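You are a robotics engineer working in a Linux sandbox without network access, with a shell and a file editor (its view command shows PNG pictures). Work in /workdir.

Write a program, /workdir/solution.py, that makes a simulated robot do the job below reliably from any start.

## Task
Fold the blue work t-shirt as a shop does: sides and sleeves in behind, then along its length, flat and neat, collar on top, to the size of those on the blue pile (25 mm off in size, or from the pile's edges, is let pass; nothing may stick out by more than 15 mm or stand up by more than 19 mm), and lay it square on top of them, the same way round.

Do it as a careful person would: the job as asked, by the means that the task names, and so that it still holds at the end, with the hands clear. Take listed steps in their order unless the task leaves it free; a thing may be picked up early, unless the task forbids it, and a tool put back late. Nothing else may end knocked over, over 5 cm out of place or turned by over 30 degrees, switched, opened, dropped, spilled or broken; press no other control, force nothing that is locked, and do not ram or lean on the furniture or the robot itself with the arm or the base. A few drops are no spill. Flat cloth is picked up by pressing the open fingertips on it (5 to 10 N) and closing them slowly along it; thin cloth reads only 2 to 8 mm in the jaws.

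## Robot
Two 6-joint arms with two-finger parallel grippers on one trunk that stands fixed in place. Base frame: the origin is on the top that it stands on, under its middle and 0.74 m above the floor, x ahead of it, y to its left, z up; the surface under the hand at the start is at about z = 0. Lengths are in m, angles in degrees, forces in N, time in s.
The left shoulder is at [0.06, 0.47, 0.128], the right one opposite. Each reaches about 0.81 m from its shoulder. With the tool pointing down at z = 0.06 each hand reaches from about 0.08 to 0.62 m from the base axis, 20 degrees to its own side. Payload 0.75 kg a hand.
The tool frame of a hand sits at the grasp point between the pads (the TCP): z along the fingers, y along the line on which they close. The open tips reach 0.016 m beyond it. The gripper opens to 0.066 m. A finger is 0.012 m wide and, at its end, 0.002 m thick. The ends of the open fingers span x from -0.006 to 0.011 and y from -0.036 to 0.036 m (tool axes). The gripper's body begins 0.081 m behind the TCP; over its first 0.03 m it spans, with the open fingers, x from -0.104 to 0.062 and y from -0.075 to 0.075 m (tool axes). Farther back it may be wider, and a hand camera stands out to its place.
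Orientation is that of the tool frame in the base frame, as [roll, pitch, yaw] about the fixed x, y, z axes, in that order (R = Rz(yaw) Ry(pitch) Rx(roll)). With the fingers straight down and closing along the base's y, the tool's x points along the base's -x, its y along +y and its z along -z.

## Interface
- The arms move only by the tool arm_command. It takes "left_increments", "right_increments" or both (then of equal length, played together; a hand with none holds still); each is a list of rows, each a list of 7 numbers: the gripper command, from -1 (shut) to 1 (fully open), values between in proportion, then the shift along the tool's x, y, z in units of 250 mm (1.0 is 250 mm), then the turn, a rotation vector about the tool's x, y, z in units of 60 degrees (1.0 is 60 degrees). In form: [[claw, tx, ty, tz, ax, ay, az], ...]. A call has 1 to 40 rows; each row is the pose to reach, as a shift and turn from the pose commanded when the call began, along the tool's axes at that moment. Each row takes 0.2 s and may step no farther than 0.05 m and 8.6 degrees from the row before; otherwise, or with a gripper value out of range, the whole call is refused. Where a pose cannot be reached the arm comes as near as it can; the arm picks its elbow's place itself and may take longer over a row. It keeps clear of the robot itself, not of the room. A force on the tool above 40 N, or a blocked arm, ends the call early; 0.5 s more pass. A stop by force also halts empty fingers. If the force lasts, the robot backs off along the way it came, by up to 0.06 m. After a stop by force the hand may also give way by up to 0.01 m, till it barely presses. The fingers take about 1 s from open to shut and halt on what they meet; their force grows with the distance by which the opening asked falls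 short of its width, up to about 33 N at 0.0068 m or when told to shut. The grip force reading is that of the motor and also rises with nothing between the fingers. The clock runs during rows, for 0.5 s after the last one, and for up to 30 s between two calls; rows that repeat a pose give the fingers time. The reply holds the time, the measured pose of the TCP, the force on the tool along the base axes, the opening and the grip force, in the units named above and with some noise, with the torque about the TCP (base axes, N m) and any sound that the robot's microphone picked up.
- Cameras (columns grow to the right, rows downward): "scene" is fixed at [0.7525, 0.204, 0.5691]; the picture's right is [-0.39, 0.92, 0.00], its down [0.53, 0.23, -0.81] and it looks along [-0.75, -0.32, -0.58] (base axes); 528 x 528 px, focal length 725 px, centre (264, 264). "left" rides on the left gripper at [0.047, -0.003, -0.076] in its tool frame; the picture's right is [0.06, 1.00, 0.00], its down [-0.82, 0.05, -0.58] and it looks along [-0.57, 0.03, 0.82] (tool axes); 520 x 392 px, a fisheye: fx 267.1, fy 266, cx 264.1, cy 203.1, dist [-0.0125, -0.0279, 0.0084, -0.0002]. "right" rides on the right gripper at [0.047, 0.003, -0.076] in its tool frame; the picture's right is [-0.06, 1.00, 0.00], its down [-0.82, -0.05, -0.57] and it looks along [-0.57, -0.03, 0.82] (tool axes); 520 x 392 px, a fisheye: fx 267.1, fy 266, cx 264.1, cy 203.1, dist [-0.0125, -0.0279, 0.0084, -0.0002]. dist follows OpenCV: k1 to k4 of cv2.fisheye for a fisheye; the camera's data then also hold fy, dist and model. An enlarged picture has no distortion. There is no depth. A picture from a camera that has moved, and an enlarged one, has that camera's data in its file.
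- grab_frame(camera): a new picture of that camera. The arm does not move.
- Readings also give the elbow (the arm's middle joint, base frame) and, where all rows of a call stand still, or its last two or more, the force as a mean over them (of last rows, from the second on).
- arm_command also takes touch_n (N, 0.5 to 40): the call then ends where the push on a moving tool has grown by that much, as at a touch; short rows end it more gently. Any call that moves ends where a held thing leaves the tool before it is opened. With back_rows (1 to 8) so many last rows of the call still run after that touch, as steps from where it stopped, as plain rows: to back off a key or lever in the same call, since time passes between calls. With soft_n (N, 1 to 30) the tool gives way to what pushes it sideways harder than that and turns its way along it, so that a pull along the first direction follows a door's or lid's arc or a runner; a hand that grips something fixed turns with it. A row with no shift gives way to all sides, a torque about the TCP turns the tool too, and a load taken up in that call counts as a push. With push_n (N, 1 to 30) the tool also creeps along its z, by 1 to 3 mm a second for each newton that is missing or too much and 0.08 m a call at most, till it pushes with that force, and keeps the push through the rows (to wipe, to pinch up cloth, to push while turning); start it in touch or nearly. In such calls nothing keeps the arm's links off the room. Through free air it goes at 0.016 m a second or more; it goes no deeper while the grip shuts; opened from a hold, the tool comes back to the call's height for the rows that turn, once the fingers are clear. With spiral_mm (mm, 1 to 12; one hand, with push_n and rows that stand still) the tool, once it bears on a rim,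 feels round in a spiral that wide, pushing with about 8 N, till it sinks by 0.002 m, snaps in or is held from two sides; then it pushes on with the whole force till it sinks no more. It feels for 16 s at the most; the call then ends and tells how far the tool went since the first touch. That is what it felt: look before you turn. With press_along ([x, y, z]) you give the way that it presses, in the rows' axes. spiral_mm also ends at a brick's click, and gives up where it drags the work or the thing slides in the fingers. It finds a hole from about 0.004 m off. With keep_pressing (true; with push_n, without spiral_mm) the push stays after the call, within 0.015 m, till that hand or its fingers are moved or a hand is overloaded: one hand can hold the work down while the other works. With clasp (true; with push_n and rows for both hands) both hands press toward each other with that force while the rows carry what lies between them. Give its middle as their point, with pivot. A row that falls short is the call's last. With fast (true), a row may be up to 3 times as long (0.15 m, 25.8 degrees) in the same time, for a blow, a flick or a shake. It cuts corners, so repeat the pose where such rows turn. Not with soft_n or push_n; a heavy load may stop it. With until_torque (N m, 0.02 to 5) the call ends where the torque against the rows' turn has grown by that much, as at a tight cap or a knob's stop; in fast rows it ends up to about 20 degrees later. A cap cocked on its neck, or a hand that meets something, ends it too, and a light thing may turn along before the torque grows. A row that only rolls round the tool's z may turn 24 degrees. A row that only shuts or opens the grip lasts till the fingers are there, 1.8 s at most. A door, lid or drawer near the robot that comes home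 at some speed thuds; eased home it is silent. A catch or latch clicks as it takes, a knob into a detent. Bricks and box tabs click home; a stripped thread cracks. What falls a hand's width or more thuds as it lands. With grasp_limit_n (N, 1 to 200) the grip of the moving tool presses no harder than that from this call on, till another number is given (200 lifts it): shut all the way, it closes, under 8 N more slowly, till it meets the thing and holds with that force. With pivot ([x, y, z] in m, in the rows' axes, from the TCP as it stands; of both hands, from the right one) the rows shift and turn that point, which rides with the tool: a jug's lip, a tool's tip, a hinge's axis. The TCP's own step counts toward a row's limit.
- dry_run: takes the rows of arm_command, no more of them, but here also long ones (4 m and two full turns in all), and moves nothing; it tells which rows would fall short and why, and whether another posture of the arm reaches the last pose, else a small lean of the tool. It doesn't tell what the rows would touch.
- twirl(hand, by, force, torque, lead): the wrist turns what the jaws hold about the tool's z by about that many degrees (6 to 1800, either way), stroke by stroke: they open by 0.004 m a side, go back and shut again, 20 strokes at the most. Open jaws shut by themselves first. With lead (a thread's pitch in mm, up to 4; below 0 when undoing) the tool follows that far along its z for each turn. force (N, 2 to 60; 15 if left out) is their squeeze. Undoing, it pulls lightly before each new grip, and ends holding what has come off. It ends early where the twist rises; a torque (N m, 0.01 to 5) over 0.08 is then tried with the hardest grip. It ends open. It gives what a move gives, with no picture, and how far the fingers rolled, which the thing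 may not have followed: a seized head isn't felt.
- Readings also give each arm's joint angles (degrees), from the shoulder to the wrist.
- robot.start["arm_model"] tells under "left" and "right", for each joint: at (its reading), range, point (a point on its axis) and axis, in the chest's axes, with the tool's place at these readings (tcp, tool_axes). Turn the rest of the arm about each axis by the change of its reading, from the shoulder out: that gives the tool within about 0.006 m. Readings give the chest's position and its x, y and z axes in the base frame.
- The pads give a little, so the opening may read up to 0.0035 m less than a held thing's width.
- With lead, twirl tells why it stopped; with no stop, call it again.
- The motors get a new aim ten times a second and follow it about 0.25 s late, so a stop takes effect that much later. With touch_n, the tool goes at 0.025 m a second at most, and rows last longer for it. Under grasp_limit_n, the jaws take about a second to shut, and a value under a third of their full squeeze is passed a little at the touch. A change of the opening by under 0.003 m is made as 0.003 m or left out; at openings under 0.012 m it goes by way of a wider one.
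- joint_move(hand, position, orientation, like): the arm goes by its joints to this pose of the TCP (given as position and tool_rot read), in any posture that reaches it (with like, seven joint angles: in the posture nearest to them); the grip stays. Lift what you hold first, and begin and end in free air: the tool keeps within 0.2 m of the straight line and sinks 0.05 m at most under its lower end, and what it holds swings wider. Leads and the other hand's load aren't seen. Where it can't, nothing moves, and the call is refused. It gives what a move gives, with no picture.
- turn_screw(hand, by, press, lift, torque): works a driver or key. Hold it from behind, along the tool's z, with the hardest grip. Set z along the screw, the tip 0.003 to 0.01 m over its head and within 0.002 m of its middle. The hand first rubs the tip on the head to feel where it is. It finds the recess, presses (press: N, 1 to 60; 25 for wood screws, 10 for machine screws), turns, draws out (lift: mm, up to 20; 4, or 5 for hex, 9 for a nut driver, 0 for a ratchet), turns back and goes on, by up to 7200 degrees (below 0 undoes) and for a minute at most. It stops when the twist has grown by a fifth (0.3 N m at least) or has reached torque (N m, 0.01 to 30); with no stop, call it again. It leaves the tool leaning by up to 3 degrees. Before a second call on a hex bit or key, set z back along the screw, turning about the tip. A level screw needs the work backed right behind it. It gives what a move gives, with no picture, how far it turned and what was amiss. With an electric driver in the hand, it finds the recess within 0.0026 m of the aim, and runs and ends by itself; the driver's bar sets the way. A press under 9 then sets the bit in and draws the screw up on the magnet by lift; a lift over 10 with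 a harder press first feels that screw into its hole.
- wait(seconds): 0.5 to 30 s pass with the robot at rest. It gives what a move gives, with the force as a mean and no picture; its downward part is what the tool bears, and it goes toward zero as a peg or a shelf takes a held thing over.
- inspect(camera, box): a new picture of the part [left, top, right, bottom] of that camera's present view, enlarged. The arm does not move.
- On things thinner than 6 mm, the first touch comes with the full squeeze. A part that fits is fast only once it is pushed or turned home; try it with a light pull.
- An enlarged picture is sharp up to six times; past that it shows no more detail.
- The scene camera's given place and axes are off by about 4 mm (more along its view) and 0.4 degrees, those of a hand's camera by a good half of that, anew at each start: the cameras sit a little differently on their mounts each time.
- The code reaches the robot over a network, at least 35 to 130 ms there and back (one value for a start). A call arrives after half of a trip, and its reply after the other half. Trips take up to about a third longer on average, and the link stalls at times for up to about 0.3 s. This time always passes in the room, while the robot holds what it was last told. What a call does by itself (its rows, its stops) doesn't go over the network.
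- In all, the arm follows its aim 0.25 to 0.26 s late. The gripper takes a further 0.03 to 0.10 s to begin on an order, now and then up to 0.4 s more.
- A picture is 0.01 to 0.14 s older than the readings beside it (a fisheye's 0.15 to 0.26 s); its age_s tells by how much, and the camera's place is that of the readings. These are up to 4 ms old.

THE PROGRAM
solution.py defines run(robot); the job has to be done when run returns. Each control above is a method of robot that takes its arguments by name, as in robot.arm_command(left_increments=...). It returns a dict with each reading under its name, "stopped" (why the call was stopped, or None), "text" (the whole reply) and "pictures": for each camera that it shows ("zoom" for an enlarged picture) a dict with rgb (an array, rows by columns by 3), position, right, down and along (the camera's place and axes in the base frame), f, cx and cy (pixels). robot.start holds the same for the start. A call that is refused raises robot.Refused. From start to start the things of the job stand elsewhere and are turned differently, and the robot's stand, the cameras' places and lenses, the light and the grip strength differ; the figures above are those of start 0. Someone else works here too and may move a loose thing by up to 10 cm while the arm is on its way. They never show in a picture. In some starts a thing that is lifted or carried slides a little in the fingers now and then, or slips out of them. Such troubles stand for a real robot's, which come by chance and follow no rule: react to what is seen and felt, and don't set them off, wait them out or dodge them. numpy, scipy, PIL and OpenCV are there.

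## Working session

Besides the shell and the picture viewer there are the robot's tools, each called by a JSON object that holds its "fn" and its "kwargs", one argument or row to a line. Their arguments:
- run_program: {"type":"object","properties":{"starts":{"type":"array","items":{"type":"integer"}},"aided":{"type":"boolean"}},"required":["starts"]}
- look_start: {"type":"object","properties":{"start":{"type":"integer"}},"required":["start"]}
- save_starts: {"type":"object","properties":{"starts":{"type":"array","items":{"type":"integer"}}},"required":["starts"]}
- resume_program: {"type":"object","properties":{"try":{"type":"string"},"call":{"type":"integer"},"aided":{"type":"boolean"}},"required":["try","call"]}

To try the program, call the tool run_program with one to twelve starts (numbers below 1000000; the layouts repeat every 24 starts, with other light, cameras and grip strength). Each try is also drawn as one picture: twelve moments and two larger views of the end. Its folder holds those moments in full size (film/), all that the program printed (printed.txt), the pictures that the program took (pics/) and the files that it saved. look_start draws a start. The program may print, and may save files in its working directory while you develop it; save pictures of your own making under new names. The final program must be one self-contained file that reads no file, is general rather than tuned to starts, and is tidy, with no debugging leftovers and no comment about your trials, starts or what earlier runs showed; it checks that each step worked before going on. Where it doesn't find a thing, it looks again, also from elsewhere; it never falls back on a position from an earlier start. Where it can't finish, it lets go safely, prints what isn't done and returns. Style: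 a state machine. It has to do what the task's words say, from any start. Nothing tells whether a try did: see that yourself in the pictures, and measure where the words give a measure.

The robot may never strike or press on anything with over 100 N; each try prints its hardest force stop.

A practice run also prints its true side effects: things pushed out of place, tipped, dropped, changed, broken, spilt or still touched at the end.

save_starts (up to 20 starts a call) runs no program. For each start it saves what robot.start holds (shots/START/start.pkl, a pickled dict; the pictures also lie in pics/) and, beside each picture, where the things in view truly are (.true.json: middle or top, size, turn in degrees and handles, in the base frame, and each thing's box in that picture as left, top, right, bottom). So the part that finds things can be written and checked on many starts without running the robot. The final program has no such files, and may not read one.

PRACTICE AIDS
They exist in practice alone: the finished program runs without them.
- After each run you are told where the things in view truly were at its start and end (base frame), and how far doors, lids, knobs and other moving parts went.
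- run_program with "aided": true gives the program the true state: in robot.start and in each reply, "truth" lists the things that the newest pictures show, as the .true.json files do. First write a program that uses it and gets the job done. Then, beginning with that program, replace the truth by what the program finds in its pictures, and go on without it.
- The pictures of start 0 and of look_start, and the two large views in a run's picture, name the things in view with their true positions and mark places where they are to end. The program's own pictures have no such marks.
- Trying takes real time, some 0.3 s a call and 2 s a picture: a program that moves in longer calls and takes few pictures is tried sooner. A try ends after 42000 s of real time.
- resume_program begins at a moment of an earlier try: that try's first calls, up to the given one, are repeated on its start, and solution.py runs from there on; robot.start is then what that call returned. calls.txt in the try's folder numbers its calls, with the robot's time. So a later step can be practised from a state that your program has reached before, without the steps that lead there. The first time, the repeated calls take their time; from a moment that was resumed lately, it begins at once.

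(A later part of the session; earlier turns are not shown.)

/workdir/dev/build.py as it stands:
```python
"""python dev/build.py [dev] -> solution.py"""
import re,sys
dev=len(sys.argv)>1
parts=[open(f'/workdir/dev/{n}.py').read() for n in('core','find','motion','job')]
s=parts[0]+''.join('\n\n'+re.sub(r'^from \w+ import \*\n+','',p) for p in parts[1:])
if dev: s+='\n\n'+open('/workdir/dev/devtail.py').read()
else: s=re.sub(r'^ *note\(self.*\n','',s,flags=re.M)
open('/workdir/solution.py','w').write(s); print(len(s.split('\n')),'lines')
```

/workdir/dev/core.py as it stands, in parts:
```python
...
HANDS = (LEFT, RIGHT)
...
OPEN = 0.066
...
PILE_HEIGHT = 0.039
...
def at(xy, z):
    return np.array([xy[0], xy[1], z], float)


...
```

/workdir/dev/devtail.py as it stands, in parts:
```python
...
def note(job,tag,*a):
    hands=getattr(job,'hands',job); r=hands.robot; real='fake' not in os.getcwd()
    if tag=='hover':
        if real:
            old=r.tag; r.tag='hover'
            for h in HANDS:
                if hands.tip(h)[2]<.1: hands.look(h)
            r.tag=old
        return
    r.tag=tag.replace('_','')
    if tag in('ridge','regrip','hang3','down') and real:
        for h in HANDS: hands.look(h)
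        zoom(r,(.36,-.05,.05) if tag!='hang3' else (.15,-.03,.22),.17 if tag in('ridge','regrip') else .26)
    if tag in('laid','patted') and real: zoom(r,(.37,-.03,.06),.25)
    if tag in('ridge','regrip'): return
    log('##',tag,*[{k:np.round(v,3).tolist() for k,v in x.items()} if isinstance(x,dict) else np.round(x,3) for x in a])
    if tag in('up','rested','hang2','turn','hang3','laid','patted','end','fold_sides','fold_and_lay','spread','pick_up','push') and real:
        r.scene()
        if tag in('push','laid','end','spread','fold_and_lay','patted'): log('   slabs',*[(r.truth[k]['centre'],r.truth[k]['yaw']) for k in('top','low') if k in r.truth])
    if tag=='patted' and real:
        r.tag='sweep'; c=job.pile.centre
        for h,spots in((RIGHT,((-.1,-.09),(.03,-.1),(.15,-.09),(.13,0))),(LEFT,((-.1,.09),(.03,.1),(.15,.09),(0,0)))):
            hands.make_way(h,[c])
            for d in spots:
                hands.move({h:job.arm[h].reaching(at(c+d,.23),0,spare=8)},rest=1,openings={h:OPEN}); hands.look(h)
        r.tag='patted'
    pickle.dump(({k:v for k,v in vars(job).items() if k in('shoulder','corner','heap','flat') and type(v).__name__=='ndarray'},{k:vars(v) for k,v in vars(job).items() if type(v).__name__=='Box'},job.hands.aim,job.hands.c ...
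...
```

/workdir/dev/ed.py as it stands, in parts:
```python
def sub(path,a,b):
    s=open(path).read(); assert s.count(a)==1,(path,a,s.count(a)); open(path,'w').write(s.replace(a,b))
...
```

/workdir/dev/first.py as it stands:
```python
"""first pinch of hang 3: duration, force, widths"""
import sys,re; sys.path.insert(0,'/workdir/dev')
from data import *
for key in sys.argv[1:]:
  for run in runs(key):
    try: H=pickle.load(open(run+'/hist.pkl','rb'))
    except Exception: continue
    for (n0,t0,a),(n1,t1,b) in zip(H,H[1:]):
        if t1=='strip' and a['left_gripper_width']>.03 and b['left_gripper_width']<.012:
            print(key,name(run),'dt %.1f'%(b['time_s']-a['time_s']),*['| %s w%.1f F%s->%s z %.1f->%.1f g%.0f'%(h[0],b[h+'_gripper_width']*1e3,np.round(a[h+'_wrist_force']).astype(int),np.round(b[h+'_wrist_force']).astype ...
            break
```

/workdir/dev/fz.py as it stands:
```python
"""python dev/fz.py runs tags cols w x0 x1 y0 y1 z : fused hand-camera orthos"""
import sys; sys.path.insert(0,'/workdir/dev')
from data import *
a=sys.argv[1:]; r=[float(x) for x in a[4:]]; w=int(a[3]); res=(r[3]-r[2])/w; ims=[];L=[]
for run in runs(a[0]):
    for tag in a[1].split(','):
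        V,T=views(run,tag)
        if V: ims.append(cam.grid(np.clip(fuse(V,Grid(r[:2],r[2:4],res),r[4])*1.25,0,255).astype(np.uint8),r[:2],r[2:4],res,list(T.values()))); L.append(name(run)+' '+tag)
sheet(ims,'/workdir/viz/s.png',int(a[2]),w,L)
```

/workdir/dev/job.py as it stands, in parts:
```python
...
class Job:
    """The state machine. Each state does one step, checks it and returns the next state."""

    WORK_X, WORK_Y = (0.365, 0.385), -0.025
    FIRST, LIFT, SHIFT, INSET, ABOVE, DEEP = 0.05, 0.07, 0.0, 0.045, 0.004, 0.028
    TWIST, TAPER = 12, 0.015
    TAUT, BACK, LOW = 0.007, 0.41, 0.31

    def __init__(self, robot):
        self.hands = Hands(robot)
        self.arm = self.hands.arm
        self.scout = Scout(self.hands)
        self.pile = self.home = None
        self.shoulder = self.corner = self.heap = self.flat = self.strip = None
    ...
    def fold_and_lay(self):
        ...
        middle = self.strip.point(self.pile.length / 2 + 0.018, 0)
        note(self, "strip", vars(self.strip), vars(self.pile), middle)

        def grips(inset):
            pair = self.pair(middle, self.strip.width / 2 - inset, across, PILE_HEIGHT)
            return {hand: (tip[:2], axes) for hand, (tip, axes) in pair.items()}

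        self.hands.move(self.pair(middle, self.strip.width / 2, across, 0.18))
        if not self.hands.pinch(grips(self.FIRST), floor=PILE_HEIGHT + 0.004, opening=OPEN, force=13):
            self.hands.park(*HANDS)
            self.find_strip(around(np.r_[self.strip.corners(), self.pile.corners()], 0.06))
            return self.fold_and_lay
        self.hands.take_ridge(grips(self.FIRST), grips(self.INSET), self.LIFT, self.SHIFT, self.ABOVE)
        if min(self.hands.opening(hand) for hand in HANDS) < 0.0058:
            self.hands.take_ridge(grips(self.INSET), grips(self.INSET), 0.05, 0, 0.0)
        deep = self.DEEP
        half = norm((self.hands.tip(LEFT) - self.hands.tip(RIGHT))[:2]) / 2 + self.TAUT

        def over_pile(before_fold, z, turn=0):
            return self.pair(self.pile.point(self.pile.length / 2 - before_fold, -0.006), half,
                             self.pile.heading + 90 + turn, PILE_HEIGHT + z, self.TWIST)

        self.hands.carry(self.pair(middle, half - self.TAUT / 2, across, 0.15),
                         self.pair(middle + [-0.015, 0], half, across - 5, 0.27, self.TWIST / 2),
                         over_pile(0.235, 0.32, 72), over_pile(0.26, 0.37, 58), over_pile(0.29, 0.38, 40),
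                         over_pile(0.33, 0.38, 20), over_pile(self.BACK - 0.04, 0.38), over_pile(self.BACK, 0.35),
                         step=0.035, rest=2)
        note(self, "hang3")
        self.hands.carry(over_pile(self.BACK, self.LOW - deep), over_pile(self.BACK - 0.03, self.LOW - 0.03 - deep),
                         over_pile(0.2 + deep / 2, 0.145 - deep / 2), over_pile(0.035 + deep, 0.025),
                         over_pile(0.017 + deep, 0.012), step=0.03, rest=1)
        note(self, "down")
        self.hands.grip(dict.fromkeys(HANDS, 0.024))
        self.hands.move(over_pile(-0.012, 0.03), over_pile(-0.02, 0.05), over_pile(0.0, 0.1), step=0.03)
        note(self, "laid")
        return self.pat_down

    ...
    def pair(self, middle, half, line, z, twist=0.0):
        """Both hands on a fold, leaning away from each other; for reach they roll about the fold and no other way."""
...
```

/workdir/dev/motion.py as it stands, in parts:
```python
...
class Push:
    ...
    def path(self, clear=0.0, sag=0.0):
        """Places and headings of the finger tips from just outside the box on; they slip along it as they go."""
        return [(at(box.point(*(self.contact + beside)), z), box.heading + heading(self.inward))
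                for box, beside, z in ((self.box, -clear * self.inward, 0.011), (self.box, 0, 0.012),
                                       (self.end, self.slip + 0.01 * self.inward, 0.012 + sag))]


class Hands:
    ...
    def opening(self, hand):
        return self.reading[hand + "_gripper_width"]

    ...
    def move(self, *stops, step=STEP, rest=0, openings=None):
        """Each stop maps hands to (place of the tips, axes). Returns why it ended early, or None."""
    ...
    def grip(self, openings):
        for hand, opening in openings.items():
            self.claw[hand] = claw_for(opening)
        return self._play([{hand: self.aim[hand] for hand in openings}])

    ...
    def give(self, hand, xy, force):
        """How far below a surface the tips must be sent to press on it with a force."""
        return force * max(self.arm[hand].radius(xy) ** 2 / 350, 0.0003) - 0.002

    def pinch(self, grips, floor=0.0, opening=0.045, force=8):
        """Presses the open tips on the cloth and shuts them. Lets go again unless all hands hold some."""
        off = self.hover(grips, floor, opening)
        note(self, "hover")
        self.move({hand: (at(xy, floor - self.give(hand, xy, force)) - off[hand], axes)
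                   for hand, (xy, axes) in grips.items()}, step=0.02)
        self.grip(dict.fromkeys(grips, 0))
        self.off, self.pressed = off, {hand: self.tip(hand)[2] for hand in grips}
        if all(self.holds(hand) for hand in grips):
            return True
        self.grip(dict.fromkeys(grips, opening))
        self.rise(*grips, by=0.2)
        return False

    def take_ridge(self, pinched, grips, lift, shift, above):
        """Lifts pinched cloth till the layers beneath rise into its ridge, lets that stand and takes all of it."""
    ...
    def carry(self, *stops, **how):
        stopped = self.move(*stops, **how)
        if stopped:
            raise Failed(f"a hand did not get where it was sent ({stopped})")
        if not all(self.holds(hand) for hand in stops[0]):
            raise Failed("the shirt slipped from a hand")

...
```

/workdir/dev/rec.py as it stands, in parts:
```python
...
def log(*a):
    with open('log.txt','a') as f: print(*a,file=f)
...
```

View /workdir/viz/s.png

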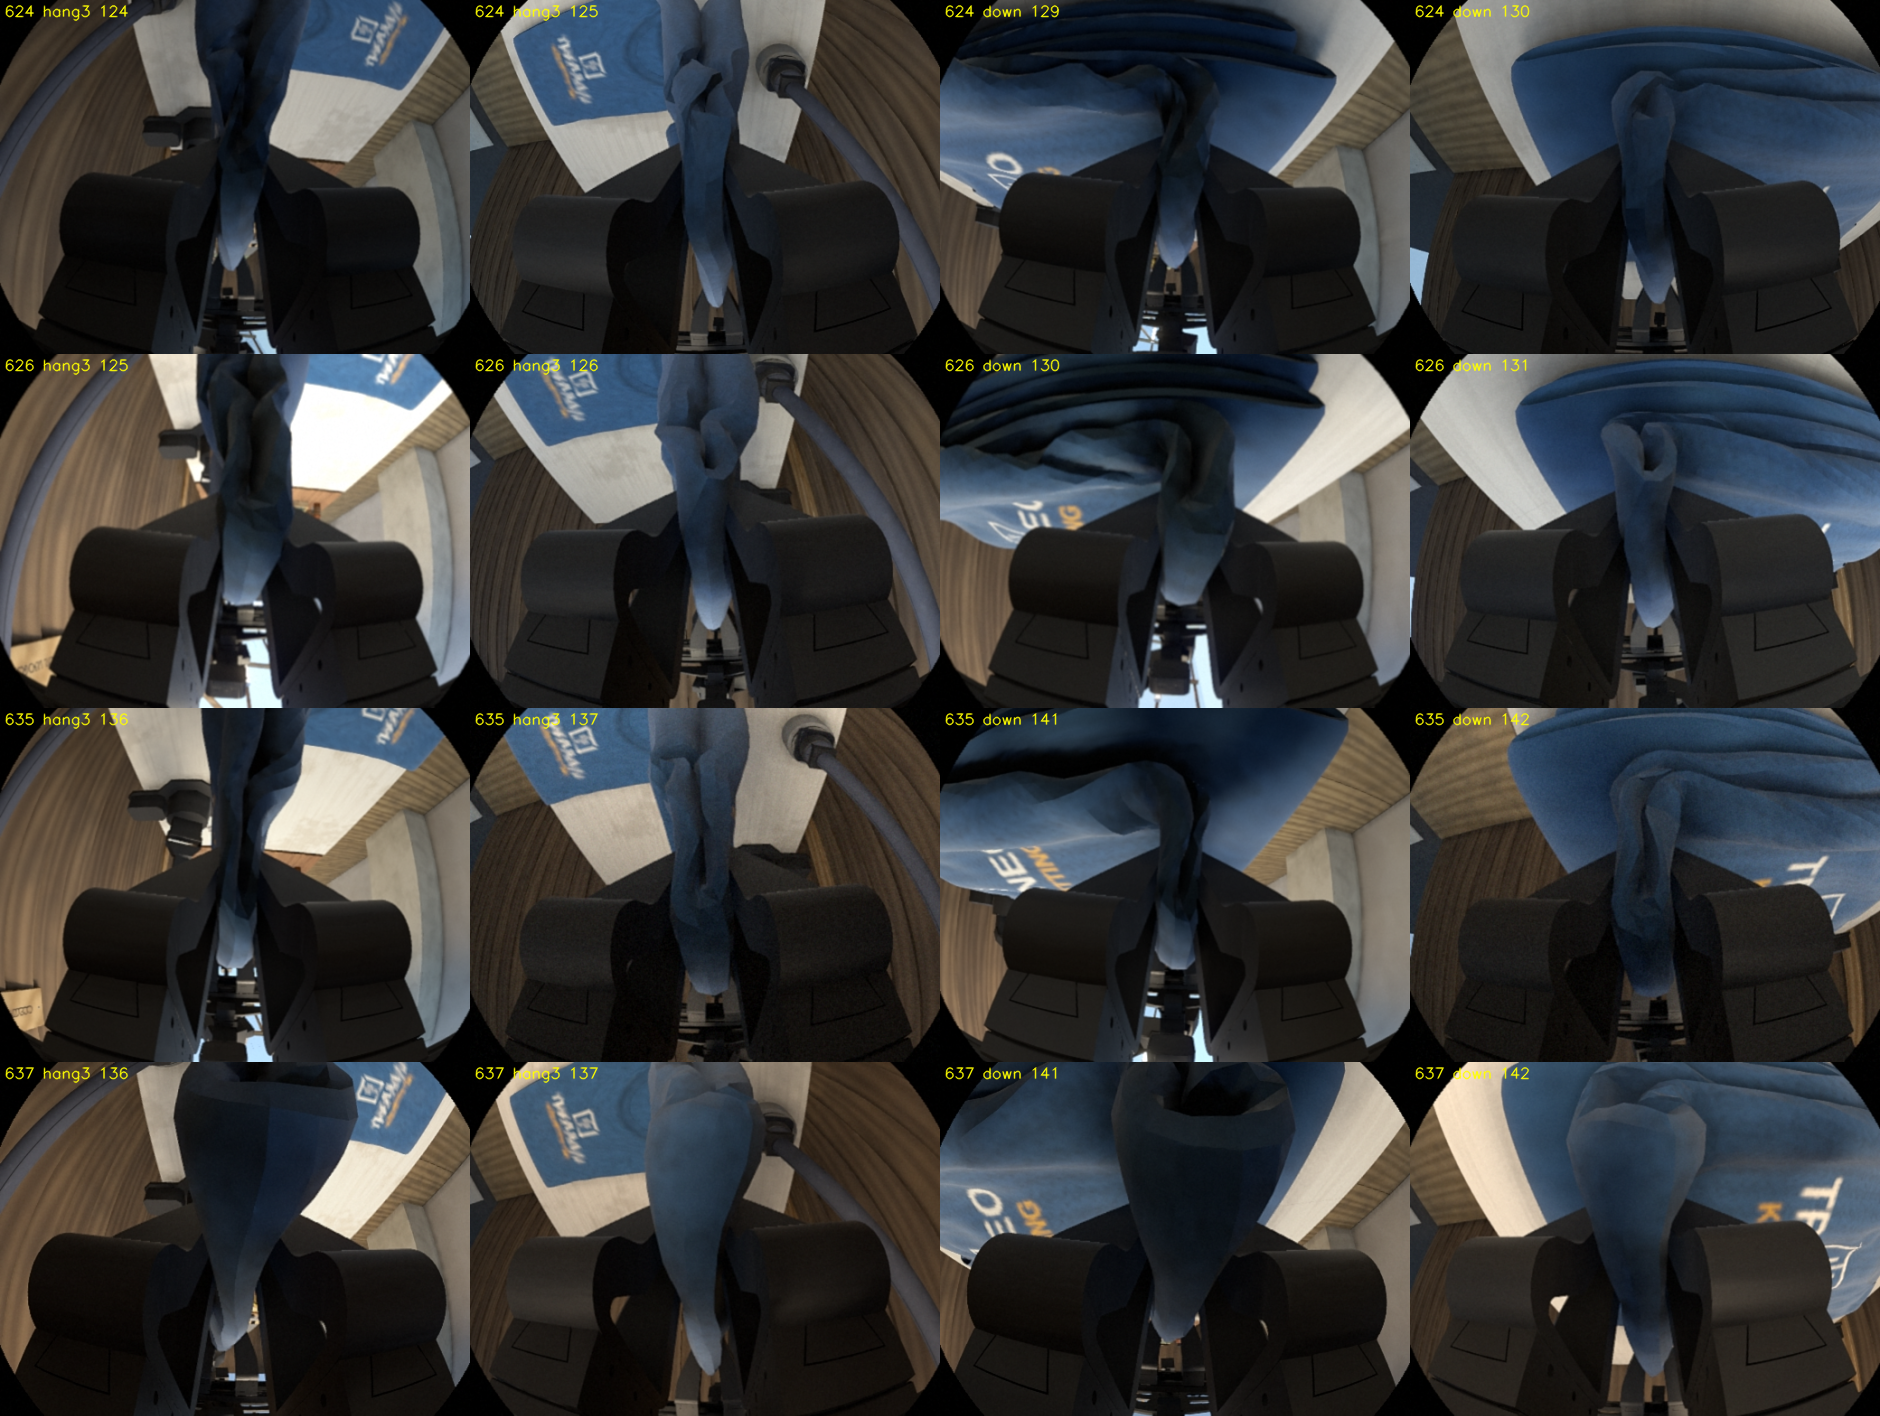

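```bash
cd /workdir && cat dev/height.py; time python dev/height.py 033_start625,033_start626,033_start628,033_start631,033_start634,033_start637 sweep 2
```

```text
"""python dev/height.py runs tags cols [z0] : fused ortho + plane-sweep heights"""
import sys; sys.path.insert(0,'/workdir/dev')
from data import *
def heights(V,xr,yr,zs,res=.001,win=17):
    G=Grid(xr,yr,res); S=[]
    for z in zs:
        s=0;w=0;q=0;w2=0
        for v in V:
            a,m=v.from_above(G,z); g=np.log(a.astype(np.float32).sum(-1)+30); g=cv2.GaussianBlur(g,(0,0),1)-cv2.GaussianBlur(g,(0,0),5)
            g=g/np.sqrt(cv2.GaussianBlur(g*g,(0,0),7)+1e-5); p=v.pose()[0]; d=np.sqrt(((G.xy-p[:2])**2).sum(-1)+(p[2]-z)**2)
            k=(shrink(m,8)*((p[2]-z)/d)**4).astype(np.float32); s=s+k*g; w=w+k; q=q+(k*g)**2; w2=w2+k*k
        S.append(cv2.GaussianBlur(s*s-q,(0,0),win/3)/(cv2.GaussianBlur(w*w-w2,(0,0),win/3)+1e-4))
    S=np.array(S); return G,np.array(zs)[S.argmax(0)],S.max(0)
def picture(V,xr,yr,z0,T=None):
    G,Z,C=heights(V,xr,yr,np.arange(z0-.004,z0+.054,.002),win=27); M=shrink(grow(Chart(V,z0+.012,G).share>.5,15),19)
    im=cv2.applyColorMap(np.clip((Z-z0)/.05*255,0,255).astype(np.uint8),cv2.COLORMAP_TURBO)[...,::-1].copy(); im[~M|(C<.08)]//=4
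    print('height pct',np.percentile(Z[M&(C>.15)]-z0,[5,25,50,75,95,99]),'conf',np.median(C[M]))
    return np.hstack([cam.grid(np.clip(fuse(V,G,z0+.018)*1.3,0,255).astype(np.uint8),xr,yr,.001,T),cam.grid(im,xr,yr,.001)])
if __name__=='__main__':
    rows=[];L=[]
    for r in runs(sys.argv[1]):
        for tag in sys.argv[2].split(','):
            V,T=views(r,tag)
            if V: rows.append(picture(V,(.15,.59),(-.23,.19),float(sys.argv[4]) if len(sys.argv)>4 else .039,list(T.values()))); L.append(r.split('/')[-1]+' '+tag)
    sheet(rows,'/workdir/viz/s.png',int(sys.argv[3]),rows[0].shape[1],L)
height pct [0.006 0.018 0.024 0.028 0.032 0.036] conf 0.39830533
height pct [0.008 0.018 0.022 0.024 0.032 0.038] conf 0.43888772
height pct [0.002 0.014 0.02  0.024 0.03  0.036] conf 0.41275597
height pct [0.004 0.016 0.022 0.028 0.032 0.034] conf 0.4344039
height pct [0.006 0.018 0.024 0.028 0.032 0.042] conf 0.40097427
height pct [0.008 0.016 0.02  0.024 0.028 0.048] conf 0.38136998
real	0m30.278s
user	0m30.253s
sys	0m1.216s
```

View /workdir/viz/s.png

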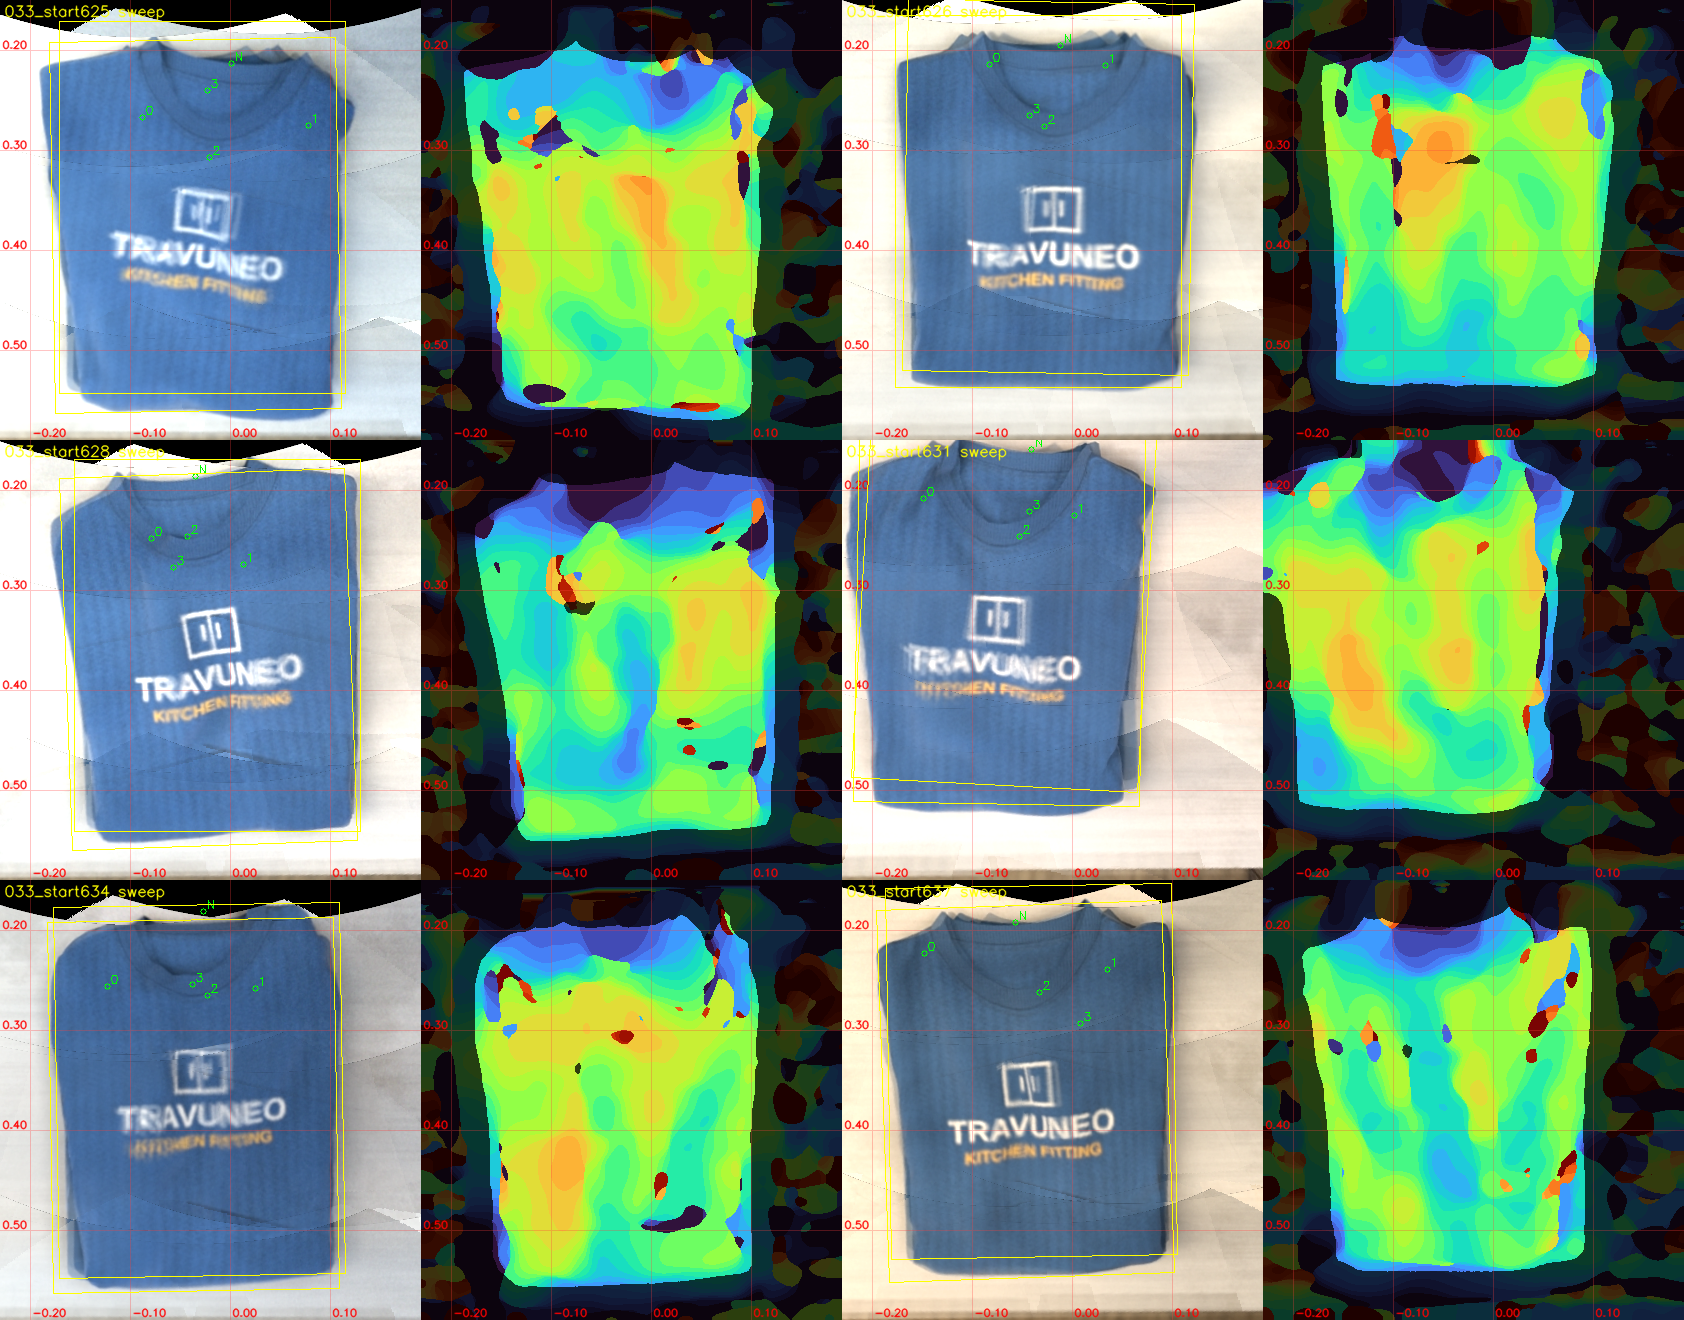

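```bash
cd /workdir && cat dev/ed.py && cat > /tmp/e.py <<'E'
import sys; sys.path.insert(0,'/workdir/dev')
from ed import *
sub(M,'''    def pinch(self, grips, floor=0.0, opening=0.045, force=8):''','''    def pinch(self, grips, floor=0.0, opening=0.045, force=8, firm=0):''')
sub(M,'''        self.move({hand: (at(xy, floor - self.give(hand, xy, force)) - off[hand], axes)
                   for hand, (xy, axes) in grips.items()}, step=0.02)
        self.grip(dict.fromkeys(grips, 0))
''','''        asked = dict.fromkeys(grips, force)
        for _ in range(4):
            self.move({hand: (at(xy, floor - self.give(hand, xy, asked[hand])) - off[hand], axes)
                       for hand, (xy, axes) in grips.items()}, step=0.02)
            missing = {hand: max(firm - self.reading[hand + "_wrist_force"][2], 0) for hand in grips}
            if not firm or max(missing.values()) < 1.5:
                break
            asked = {hand: asked[hand] + min(missing[hand], 12) for hand in grips}
        self.grip(dict.fromkeys(grips, 0))
''')
sub(J,"opening=OPEN, force=13):","opening=OPEN, force=15, firm=self.FIRM):")
sub(J,'''        self.hands.take_ridge(grips(self.FIRST), grips(self.INSET), self.LIFT, self.SHIFT, self.ABOVE)
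        if min(self.hands.opening(hand) for hand in HANDS) < 0.0058:
            self.hands.take_ridge(grips(self.INSET), grips(self.INSET), 0.05, 0, 0.0)
''','''        self.hands.move(self.pair(middle, self.strip.width / 2 - self.FIRST, across, PILE_HEIGHT + 0.07), step=0.02)
        if min(self.hands.opening(hand) for hand in HANDS) < 0.0054:
            self.hands.take_ridge(grips(self.FIRST), grips(self.FIRST), self.LIFT, self.SHIFT, self.ABOVE)
            self.TWIST = 12
''')
sub(J,'''                         over_pile(0.2 + deep / 2, 0.145 - deep / 2), over_pile(0.035 + deep, 0.025),
                         over_pile(0.017 + deep, 0.012), step=0.03, rest=1)
''','''                         over_pile(0.2 + deep / 2, 0.145 - deep / 2), step=0.03)
        note(self, "mid")
        self.hands.carry(over_pile(0.035 + deep, 0.025), over_pile(0.017 + deep, 0.012), step=0.03, rest=1)
''')
sub(J,"TWIST, TAPER = 12, 0.015","TWIST, TAPER, FIRM = 12, 0.015, 24")
D='/workdir/dev/devtail.py'
sub(D,"if tag in('ridge','regrip','hang3','down') and real:","if tag in('ridge','regrip','hang3','down','mid') and real:")
sub(D,"'hang3','laid','patted','end','fold_sides'","'hang3','down','laid','patted','end','fold_sides'")
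E
python /tmp/e.py && cat > dev/variants.py <<'E'
K='FIRM FIRST TWIST'.split()
L=[(f,i,t) for f in(20,24,28) for i,t in((.045,0),(.045,8),(.055,0),(.055,8))]
V=dict(zip(range(640,652),L))
for k,v in zip(K,V.get(n,L[int(os.environ.get('VAR',n%12))])): setattr(job,k,v)
log('variant',*[getattr(job,k) for k in K])
E
python dev/build.py dev && python dev/fake2.py 2 16 | tail -12
```

```text
def sub(path,a,b):
    s=open(path).read(); assert s.count(a)==1,(path,a,s.count(a)); open(path,'w').write(s.replace(a,b))
def between(path,a,b,new):
    s=open(path).read(); assert s.count(a)==1,(path,a,s.count(a)); i=s.index(a); j=s.index(b,i) if b else len(s); open(path,'w').write(s[:i]+new+s[j:])
C='/workdir/dev/core.py'; F='/workdir/dev/find.py'; M='/workdir/dev/motion.py'; J='/workdir/dev/job.py'
1329 lines
== 2 time 173.0 calls 76 looks 44 pushes 2Traceback (most recent call last):
  File "/workdir/dev/fake2.py", line 42, in <module>
    for n in sys.argv[1:]: go(int(n))
                           ~~^^^^^^^^
  File "/workdir/dev/fake2.py", line 10, in go
    w={'pile':m.Box(**W[n][0]),'shirt':W[n][1],'tag':''}; end=W[n][2]; Real=m.Chart; rng=np.random.default_rng(n+int(os.environ.get('SEED',0)))
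                      ~^^^
KeyError: 16
```

{"fn": "run_program", "kwargs": {
  "starts": [640,641,642,643,644,645,646,647,648,649,650,651],
  "aided": true
}}

```text
start 640: the program ran to its end; ended at 266 s after 200 calls; force stops 0; side effects: none; picture: runs/034_start640/film.png
truly, at the start (base frame, m): blue work t-shirt middle [0.35, -0.02, 0.021], its own corners (two of the hem, then the upper outer ends) [[0.584, 0.145, 0.012], [0.505, 0.001, 0.002], [0.269, -0.191, 0.008], [0.373, 0.051, 0.035]], the middle of its top edge [0.298, -0.214, 0.002], 23% lying open
truly, at the end (base frame, m): blue work t-shirt middle [0.348, 0.513, 0.051], its own corners (two of the hem, then the upper outer ends) [[0.236, 0.396, 0.044], [0.208, 0.589, 0.044], [0.237, 0.501, 0.045], [0.222, 0.469, 0.046]], the middle of its top edge [0.183, 0.513, 0.017], 29% lying open

start 641: the program ran to its end; ended at 255 s after 185 calls; force stops 0; side effects: none; picture: runs/034_start641/film.png
truly, at the start (base frame, m): blue work t-shirt middle [0.348, -0.252, 0.021], its own corners (two of the hem, then the upper outer ends) [[0.606, -0.127, 0.012], [0.505, -0.256, 0.002], [0.241, -0.407, 0.008], [0.383, -0.186, 0.035]], the middle of its top edge [0.266, -0.435, 0.002], 23% lying open; folded blue work t-shirt middle [0.363, 0.292, 0.029], turned 85.0 degrees; folded blue work t-shirt middle [0.346, 0.295, 0.009], turned 83.0 degrees
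truly, at the end (base frame, m): blue work t-shirt middle [0.39, 0.299, 0.052], its own corners (two of the hem, then the upper outer ends) [[0.251, 0.236, 0.048], [0.245, 0.347, 0.046], [0.28, 0.283, 0.044], [0.304, 0.34, 0.053]], the middle of its top edge [0.219, 0.273, 0.041], 27% lying open

start 642: the program ran to its end; ended at 269 s after 195 calls; force stops 0; side effects: none; picture: runs/034_start642/film.png
truly, at the start (base frame, m): blue work t-shirt middle [0.297, -0.106, 0.021], its own corners (two of the hem, then the upper outer ends) [[0.39, 0.165, 0.012], [0.411, 0.002, 0.002], [0.331, -0.292, 0.008], [0.275, -0.035, 0.035]], the middle of its top edge [0.368, -0.294, 0.002], 23% lying open; folded blue work t-shirt middle [0.386, 0.4, 0.029], turned 87.0 degrees; folded blue work t-shirt middle [0.37, 0.401, 0.009], turned 84.0 degrees
truly, at the end (base frame, m): blue work t-shirt middle [0.396, 0.41, 0.052], its own corners (two of the hem, then the upper outer ends) [[0.258, 0.307, 0.041], [0.242, 0.469, 0.045], [0.285, 0.424, 0.056], [0.312, 0.385, 0.052]], the middle of its top edge [0.217, 0.407, 0.041], 30% lying open

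start 643: the program ran to its end; ended at 255 s after 191 calls; force stops 0; side effects: none; picture: runs/034_start643/film.png
truly, at the start (base frame, m): blue work t-shirt middle [0.373, -0.006, 0.021], its own corners (two of the hem, then the upper outer ends) [[0.606, 0.161, 0.012], [0.529, 0.016, 0.002], [0.294, -0.178, 0.008], [0.396, 0.064, 0.035]], the middle of its top edge [0.324, -0.201, 0.002], 23% lying open; folded blue work t-shirt middle [0.362, 0.41, 0.029], turned 79.0 degrees; folded blue work t-shirt middle [0.346, 0.408, 0.009], turned 77.0 degrees
truly, at the end (base frame, m): blue work t-shirt middle [0.383, 0.437, 0.052], its own corners (two of the hem, then the upper outer ends) [[0.251, 0.318, 0.041], [0.26, 0.533, 0.047], [0.276, 0.439, 0.052], [0.302, 0.421, 0.053]], the middle of its top edge [0.215, 0.473, 0.041], 30% lying open

start 644: the program ran to its end; ended at 277 s after 198 calls; force stops 0; side effects: none; picture: runs/034_start644/film.png
truly, at the start (base frame, m): blue work t-shirt middle [0.25, -0.03, 0.021], its own corners (two of the hem, then the upper outer ends) [[0.435, 0.189, 0.012], [0.396, 0.03, 0.002], [0.215, -0.215, 0.008], [0.255, 0.044, 0.035]], the middle of its top edge [0.25, -0.231, 0.002], 23% lying open; folded blue work t-shirt middle [0.36, 0.464, 0.029], turned 89.0 degrees; folded blue work t-shirt middle [0.343, 0.463, 0.009], turned 86.0 degrees
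truly, at the end (base frame, m): blue work t-shirt middle [0.372, 0.472, 0.052], its own corners (two of the hem, then the upper outer ends) [[0.267, 0.375, 0.049], [0.247, 0.542, 0.044], [0.245, 0.462, 0.048], [0.262, 0.426, 0.045]], the middle of its top edge [0.186, 0.484, 0.036], 30% lying open

start 645: the program ran to its end; ended at 253 s after 193 calls; force stops 0; side effects: none; picture: runs/034_start645/film.png
truly, at the start (base frame, m): blue work t-shirt middle [0.374, 0.018, 0.021], its own corners (two of the hem, then the upper outer ends) [[0.578, 0.22, 0.012], [0.524, 0.065, 0.002], [0.323, -0.164, 0.008], [0.386, 0.091, 0.035]], the middle of its top edge [0.356, -0.182, 0.002], 23% lying open
truly, at the end (base frame, m): blue work t-shirt middle [0.404, 0.573, 0.051], its own corners (two of the hem, then the upper outer ends) [[0.292, 0.487, 0.044], [0.297, 0.638, 0.043], [0.271, 0.548, 0.053], [0.294, 0.551, 0.049]], the middle of its top edge [0.207, 0.592, 0.041], 32% lying open

start 646: the program ran to its end; ended at 268 s after 199 calls; force stops 0; side effects: none; picture: runs/034_start646/film.png
truly, at the start (base frame, m): blue work t-shirt middle [0.408, -0.001, 0.021], its own corners (two of the hem, then the upper outer ends) [[0.596, 0.216, 0.012], [0.554, 0.057, 0.002], [0.372, -0.186, 0.008], [0.414, 0.073, 0.035]], the middle of its top edge [0.406, -0.202, 0.002], 23% lying open; worktop oil bottle middle [0.545, -0.825, 0.052], turned 90.0 degrees; folded blue work t-shirt middle [0.356, 0.535, 0.029], turned 90.0 degrees; folded blue work t-shirt middle [0.339, 0.531, 0.009], turned 87.0 degrees
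truly, at the end (base frame, m): blue work t-shirt middle [0.368, 0.544, 0.052], its own corners (two of the hem, then the upper outer ends) [[0.262, 0.491, 0.041], [0.229, 0.667, 0.046], [0.281, 0.545, 0.044], [0.247, 0.512, 0.049]], the middle of its top edge [0.181, 0.528, 0.039], 31% lying open

start 647: the program ran to its end; ended at 147 s after 119 calls; force stops 0; side effects: crew pile was pushed out of place; picture: runs/034_start647/film.png
truly, at the start (base frame, m): blue work t-shirt middle [0.361, -0.145, 0.021], its own corners (two of the hem, then the upper outer ends) [[0.605, 0.006, 0.012], [0.517, -0.133, 0.002], [0.27, -0.31, 0.008], [0.389, -0.076, 0.035]], the middle of its top edge [0.298, -0.335, 0.002], 23% lying open; folded blue work t-shirt middle [0.329, 0.21, 0.029], turned 81.0 degrees; folded blue work t-shirt middle [0.313, 0.21, 0.009], turned 79.0 degrees
truly, at the end (base frame, m): blue work t-shirt middle [0.267, -0.074, 0.032], its own corners (two of the hem, then the upper outer ends) [[0.206, 0.308, 0.008], [0.188, 0.185, 0.001], [0.219, -0.341, 0.002], [0.534, -0.089, 0.007]], the middle of its top edge [0.296, -0.347, 0.002], 46% lying open; folded blue work t-shirt middle [0.334, -0.033, 0.029], turned 95.0 degrees; folded blue work t-shirt middle [0.317, -0.038, 0.009], turned 93.0 degrees
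Not done: a spread shirt was not found

start 648: the program ran to its end; ended at 258 s after 189 calls; force stops 0; side effects: none; picture: runs/034_start648/film.png
truly, at the start (base frame, m): blue work t-shirt middle [0.36, -0.041, 0.021], its own corners (two of the hem, then the upper outer ends) [[0.582, 0.14, 0.012], [0.514, -0.009, 0.002], [0.292, -0.217, 0.008], [0.379, 0.031, 0.035]], the middle of its top edge [0.323, -0.238, 0.002], 23% lying open; folded blue work t-shirt middle [0.388, 0.42, 0.029], turned 89.0 degrees; folded blue work t-shirt middle [0.372, 0.419, 0.009], turned 86.0 degrees
truly, at the end (base frame, m): blue work t-shirt middle [0.361, 0.426, 0.049], its own corners (two of the hem, then the upper outer ends) [[0.233, 0.348, 0.042], [0.239, 0.487, 0.047], [0.261, 0.447, 0.049], [0.226, 0.424, 0.04]], the middle of its top edge [0.201, 0.428, 0.002], 29% lying open

start 649: the program ran to its end; ended at 263 s after 201 calls; force stops 0; side effects: none; picture: runs/034_start649/film.png
truly, at the start (base frame, m): blue work t-shirt middle [0.394, -0.159, 0.021], its own corners (two of the hem, then the upper outer ends) [[0.595, 0.046, 0.012], [0.543, -0.11, 0.002], [0.346, -0.341, 0.008], [0.405, -0.085, 0.035]], the middle of its top edge [0.379, -0.359, 0.002], 23% lying open
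truly, at the end (base frame, m): blue work t-shirt middle [0.388, 0.45, 0.05], its own corners (two of the hem, then the upper outer ends) [[0.261, 0.403, 0.041], [0.251, 0.555, 0.047], [0.301, 0.464, 0.054], [0.273, 0.463, 0.053]], the middle of its top edge [0.201, 0.427, 0.041], 30% lying open

start 650: the program ran to its end; ended at 233 s after 183 calls; force stops 0; side effects: none; picture: runs/034_start650/film.png
truly, at the start (base frame, m): blue work t-shirt middle [0.35, -0.206, 0.021], its own corners (two of the hem, then the upper outer ends) [[0.51, 0.032, 0.012], [0.488, -0.131, 0.002], [0.335, -0.394, 0.008], [0.347, -0.131, 0.035]], the middle of its top edge [0.371, -0.405, 0.002], 23% lying open; folded blue work t-shirt middle [0.347, 0.247, 0.029], turned 102.0 degrees; folded blue work t-shirt middle [0.334, 0.234, 0.009], turned 100.0 degrees
truly, at the end (base frame, m): blue work t-shirt middle [0.363, 0.259, 0.052], its own corners (two of the hem, then the upper outer ends) [[0.211, 0.172, 0.044], [0.229, 0.285, 0.048], [0.246, 0.241, 0.046], [0.266, 0.27, 0.057]], the middle of its top edge [0.188, 0.26, 0.041], 28% lying open

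start 651: the program ran to its end; ended at 276 s after 201 calls; force stops 0; side effects: none; picture: runs/034_start651/film.png
truly, at the start (base frame, m): blue work t-shirt middle [0.333, -0.264, 0.021], its own corners (two of the hem, then the upper outer ends) [[0.562, -0.092, 0.012], [0.488, -0.238, 0.002], [0.258, -0.437, 0.008], [0.354, -0.193, 0.035]], the middle of its top edge [0.288, -0.46, 0.002], 23% lying open; folded blue work t-shirt middle [0.358, 0.295, 0.029], turned 103.0 degrees; folded blue work t-shirt middle [0.345, 0.283, 0.009], turned 100.0 degrees
truly, at the end (base frame, m): blue work t-shirt middle [0.393, 0.281, 0.052], its own corners (two of the hem, then the upper outer ends) [[0.26, 0.214, 0.048], [0.256, 0.364, 0.045], [0.259, 0.281, 0.046], [0.32, 0.262, 0.067]], the middle of its top edge [0.227, 0.236, 0.041], 28% lying open
```

```bash
cd /workdir && mkdir -p dev/old034 && cp dev/{core,find,motion,job,devtail,variants}.py dev/old034/; python dev/first.py 034; python dev/res.py 034 | grep -v 'strip own'; python dev/prof.py 034; python dev/fz.py 034 sweep 4 440 .1 .6 -.26 .21 .05
```

```text
034 640 dt 2.8 | l w4.4 F[-1 -4 19]->[-2  8 13] z 58.9->58.6 g32 | r w3.4 F[ 0  0 22]->[-2 -3 17] z 58.7->58.5 g32
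034 641 dt 5.6 | l w7.3 F[-2  0 18]->[ 0 -5 15] z 62.9->63.2 g10 | r w6.3 F[ 3  2 19]->[ 7  5 18] z 59.6->59.9 g13
034 642 dt 5.6 | l w6.6 F[-3 -2 19]->[ 1 -5 15] z 72.3->72.2 g22 | r w7.7 F[-4 -5 18]->[-3 -2 15] z 63.2->63.0 g12
034 643 dt 5.6 | l w6.7 F[-1 -4 19]->[-1  1 15] z 61.1->61.0 g13 | r w4.8 F[ 1  1 19]->[-6 -6 14] z 59.1->59.2 g21
034 644 dt 2.3 | l w5.0 F[-2 -3 23]->[ 0 -1 19] z 60.3->60.1 g22 | r w6.4 F[ 3  1 25]->[ 3  2 19] z 60.0->59.8 g19
034 645 dt 2.4 | l w5.0 F[-5  4 23]->[-2  6 20] z 60.8->60.5 g15 | r w6.3 F[ 2  2 24]->[ 8  6 20] z 61.6->61.5 g14
034 646 dt 5.6 | l w6.8 F[-4  0 26]->[ 0 -1 19] z 63.3->63.2 g7 | r w6.8 F[-4 -5 23]->[-6 -8 19] z 58.6->58.5 g18
034 648 dt 2.4 | l w6.4 F[-5 11 28]->[-2  8 24] z 65.2->65.3 g23 | r w6.5 F[ 1 -1 25]->[-5 -7 18] z 62.3->62.0 g22
034 649 dt 2.3 | l w6.6 F[-3  2 26]->[-2  5 21] z 60.4->60.4 g15 | r w7.6 F[-5 -6 27]->[ -8 -10  19] z 56.9->57.0 g21
034 650 dt 2.7 | l w6.6 F[-5  8 28]->[-4 13 21] z 66.8->66.7 g21 | r w4.4 F[ 0 -2 29]->[-4 -5 24] z 66.3->66.1 g33
034 651 dt 2.3 | l w4.5 F[-4  0 28]->[-1  4 21] z 64.9->64.7 g33 | r w6.0 F[ 0  1 28]->[-2 -2 22] z 58.4->58.5 g24
== 640 20 0.045 0 
   pinch L4.4R3.4 L4.1R3.4 L4.1R3.4 L6.5R7.1 L6.1R6.8 L6.1R6.8 | strip 0.248 | laid top 0.08
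   sides -150|150 -140|151 -130|146 -127|149 len -201|167 N(-197,19) own (-153,-102)(-166,90)(-144,2)(-161,-28) quad (145,-102)(121,149)(-185,148)(-178,-157) top 0.08
== 641 20 0.045 8 
   pinch L7.3R6.3 L5.9R4.6 L5.6R4.6 L6.3R7.6 L5.0R7.3 L5.0R7.3 | strip 0.246 | laid top 0.091
   sides -144|144 -142|141 -130|136 -127|129 len -190|179 N(-164,-8) own (-135,-47)(-135,63)(-104,-1)(-77,53) quad (180,-108)(159,124)(-158,119)(-129,-151) top 0.088
== 642 20 0.055 0 
   pinch L6.6R7.7 L6.4R4.6 L6.4R4.6 L8.0R6.7 L7.9R6.6 L7.9R6.6 | strip 0.269 | laid top 0.082
   sides -151|146 -147|144 -141|140 -131|144 len -189|187 N(-168,-1) own (-127,-101)(-144,61)(-101,17)(-74,-23) quad (184,-118)(156,151)(-172,117)(-140,-145) top 0.077
== 643 20 0.055 8 
   pinch L6.7R4.8 L4.1R4.8 L4.1R4.8 L6.4R6.9 L6.2R6.7 L6.2R6.7 | strip 0.28 | laid top 0.088
   sides -133|153 -146|151 -135|142 -125|144 len -177|186 N(-160,42) own (-123,-111)(-115,103)(-98,8)(-73,-8) quad (174,-124)(162,139)(-144,151)(-145,-133) top 0.088
== 644 24 0.045 0 
   pinch L5.0R6.4 L4.6R6.0 L4.6R5.5 L6.6R7.0 L6.0R6.8 L6.0R6.8 | strip 0.256 | laid top 0.08
   sides -157|146 -150|143 -147|138 -138|133 len -187|185 N(-186,26) own (-115,-88)(-122,79)(-130,0)(-116,-36) quad (173,-125)(154,133)(-174,128)(-147,-145) top 0.08
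== 645 24 0.045 8 
   pinch L5.0R6.3 L4.7R5.3 L4.7R5.3 L7.3R7.0 L7.3R7.0 L7.3R7.0 | strip 0.26 | laid top 0.076
   sides -139|151 -137|158 -132|148 -131|138 len -190|196 N(-187,27) own (-100,-74)(-99,75)(-122,-13)(-99,-10) quad (181,-110)(178,136)(-151,179)(-159,-139) top 0.076
== 646 24 0.055 0 
   pinch L6.8R6.8 L4.2R4.9 L4.2R4.9 L6.8R6.5 L6.5R6.5 L6.5R6.1 | strip 0.262 | laid top 0.08
   sides -146|152 -134|149 -129|145 -122|147 len -197|178 N(-182,2) own (-105,-40)(-127,137)(-82,11)(-118,-17) quad (176,-126)(167,142)(-157,146)(-150,-153) top 0.081
== 647 24 0.055 8 Not done: a spread shirt was not found
   pinch | strip | laid top
   
== 648 28 0.045 0 
   pinch L6.4R6.5 L6.1R5.4 L5.9R5.2 L5.9R5.2 | strip 0.24 | laid top 0.079
   sides -158|138 -143|137 -129|134 -127|121 len -216|160 N(-206,2) own (-176,-77)(-168,60)(-147,20)(-181,-2) quad (125,-108)(125,132)(-201,142)(-188,-175) top 0.079
== 649 28 0.045 8 
   pinch L6.6R7.6 L4.4R6.6 L4.4R6.6 L6.8R7.0 L6.6R6.4 L6.6R6.6 | strip 0.254 | laid top 0.085
   sides -160|140 -158|141 -143|137 -130|131 len -194|183 N(-182,-25) own (-122,-51)(-132,100)(-82,9)(-110,8) quad (180,-125)(150,138)(-165,111)(-139,-171) top 0.085
== 650 28 0.055 0 
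   pinch L6.6R4.4 L5.1R4.2 L5.1R4.2 L6.8R7.0 L6.6R6.4 L6.6R6.4 | strip 0.256 | laid top 0.076
   sides -144|151 -138|143 -128|139 -126|133 len -184|186 N(-169,2) own (-144,-85)(-129,29)(-111,-14)(-91,14) quad (158,-122)(163,133)(-150,161)(-149,-139) top 0.076
== 651 28 0.055 8 
   pinch L4.5R6.0 L4.5R5.7 L4.5R5.7 L6.0R9.0 L5.1R7.5 L5.1R7.5 | strip 0.252 | laid top 0.082
   sides -150|140 -155|133 -148|131 -135|133 len -172|206 N(-131,-58) own (-96,-78)(-109,70)(-102,-12)(-40,-27) quad (209,-107)(162,133)(-161,103)(-103,-165) top 0.081
640 20 0.045 0                           strip 133|136 133|128 129|116 123|124 145|142 w 270 262 246 248 288 final 309 307 297 289 281 d  42| -3  41|  4 hem +22 top 80
641 20 0.045 8                           strip 128|131 126|127 122|123 116|127 126|143 w 260 254 246 244 270 final 295 293 283 267 261 d  11| 24  16| 23 hem +10 top 88
642 20 0.055 0                           strip 134|119 134|127 130|135 132|139 134|125 w 254 262 266 272 260 final 294 302 296 282 276 d  17| 23  19| 21 hem +28 top 77
643 20 0.055 8                           strip 155|120 157|128 153|118 153|126 147|126 w 276 286 272 280 274 final 286 298 296 282 268 d  19| -9  31|-19 hem +34 top 88
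644 24 0.045 0                           strip 153|104 151|106 143|108 141|114 151|120 w 258 258 252 256 272 final 283 304 299 289 277 d  15| 10  33| 13 hem -2 top 80
645 24 0.045 8                           strip 150|135 146|123 142|111 136|121 142|119 w 286 270 254 258 262 final 294 294 296 286 276 d  18| -9  21|  3 hem +0 top 76
646 24 0.055 0                           strip 135|134 135|132 133|120 133|126 139|134 w 270 268 254 260 274 final 304 300 286 278 276 d  17| 18  16| 16 hem +17 top 81
648 28 0.045 0                           strip 129|134 123|128 117|120 111|126 131|138 w 264 252 238 238 270 final 309 307 297 273 260 d  39|  5  45|  9 hem +4 top 79
649 28 0.045 8                           strip 138|121 134|115 130|119 132|127 148|131 w 260 250 250 260 280 final 286 302 302 286 262 d  -4| 31   3| 49 hem +2 top 85
650 28 0.055 0                           strip 143|140 143|130 133|120 129|124 143|116 w 284 274 254 254 260 final 304 294 284 272 262 d   6| 14   6| 14 hem +10 top 76
651 28 0.055 8                           strip 129|144 127|136 121|124 115|132 129|140 w 274 264 246 248 270 final 303 293 287 279 249 d -26| 55 -27| 56 hem +13 top 81
```

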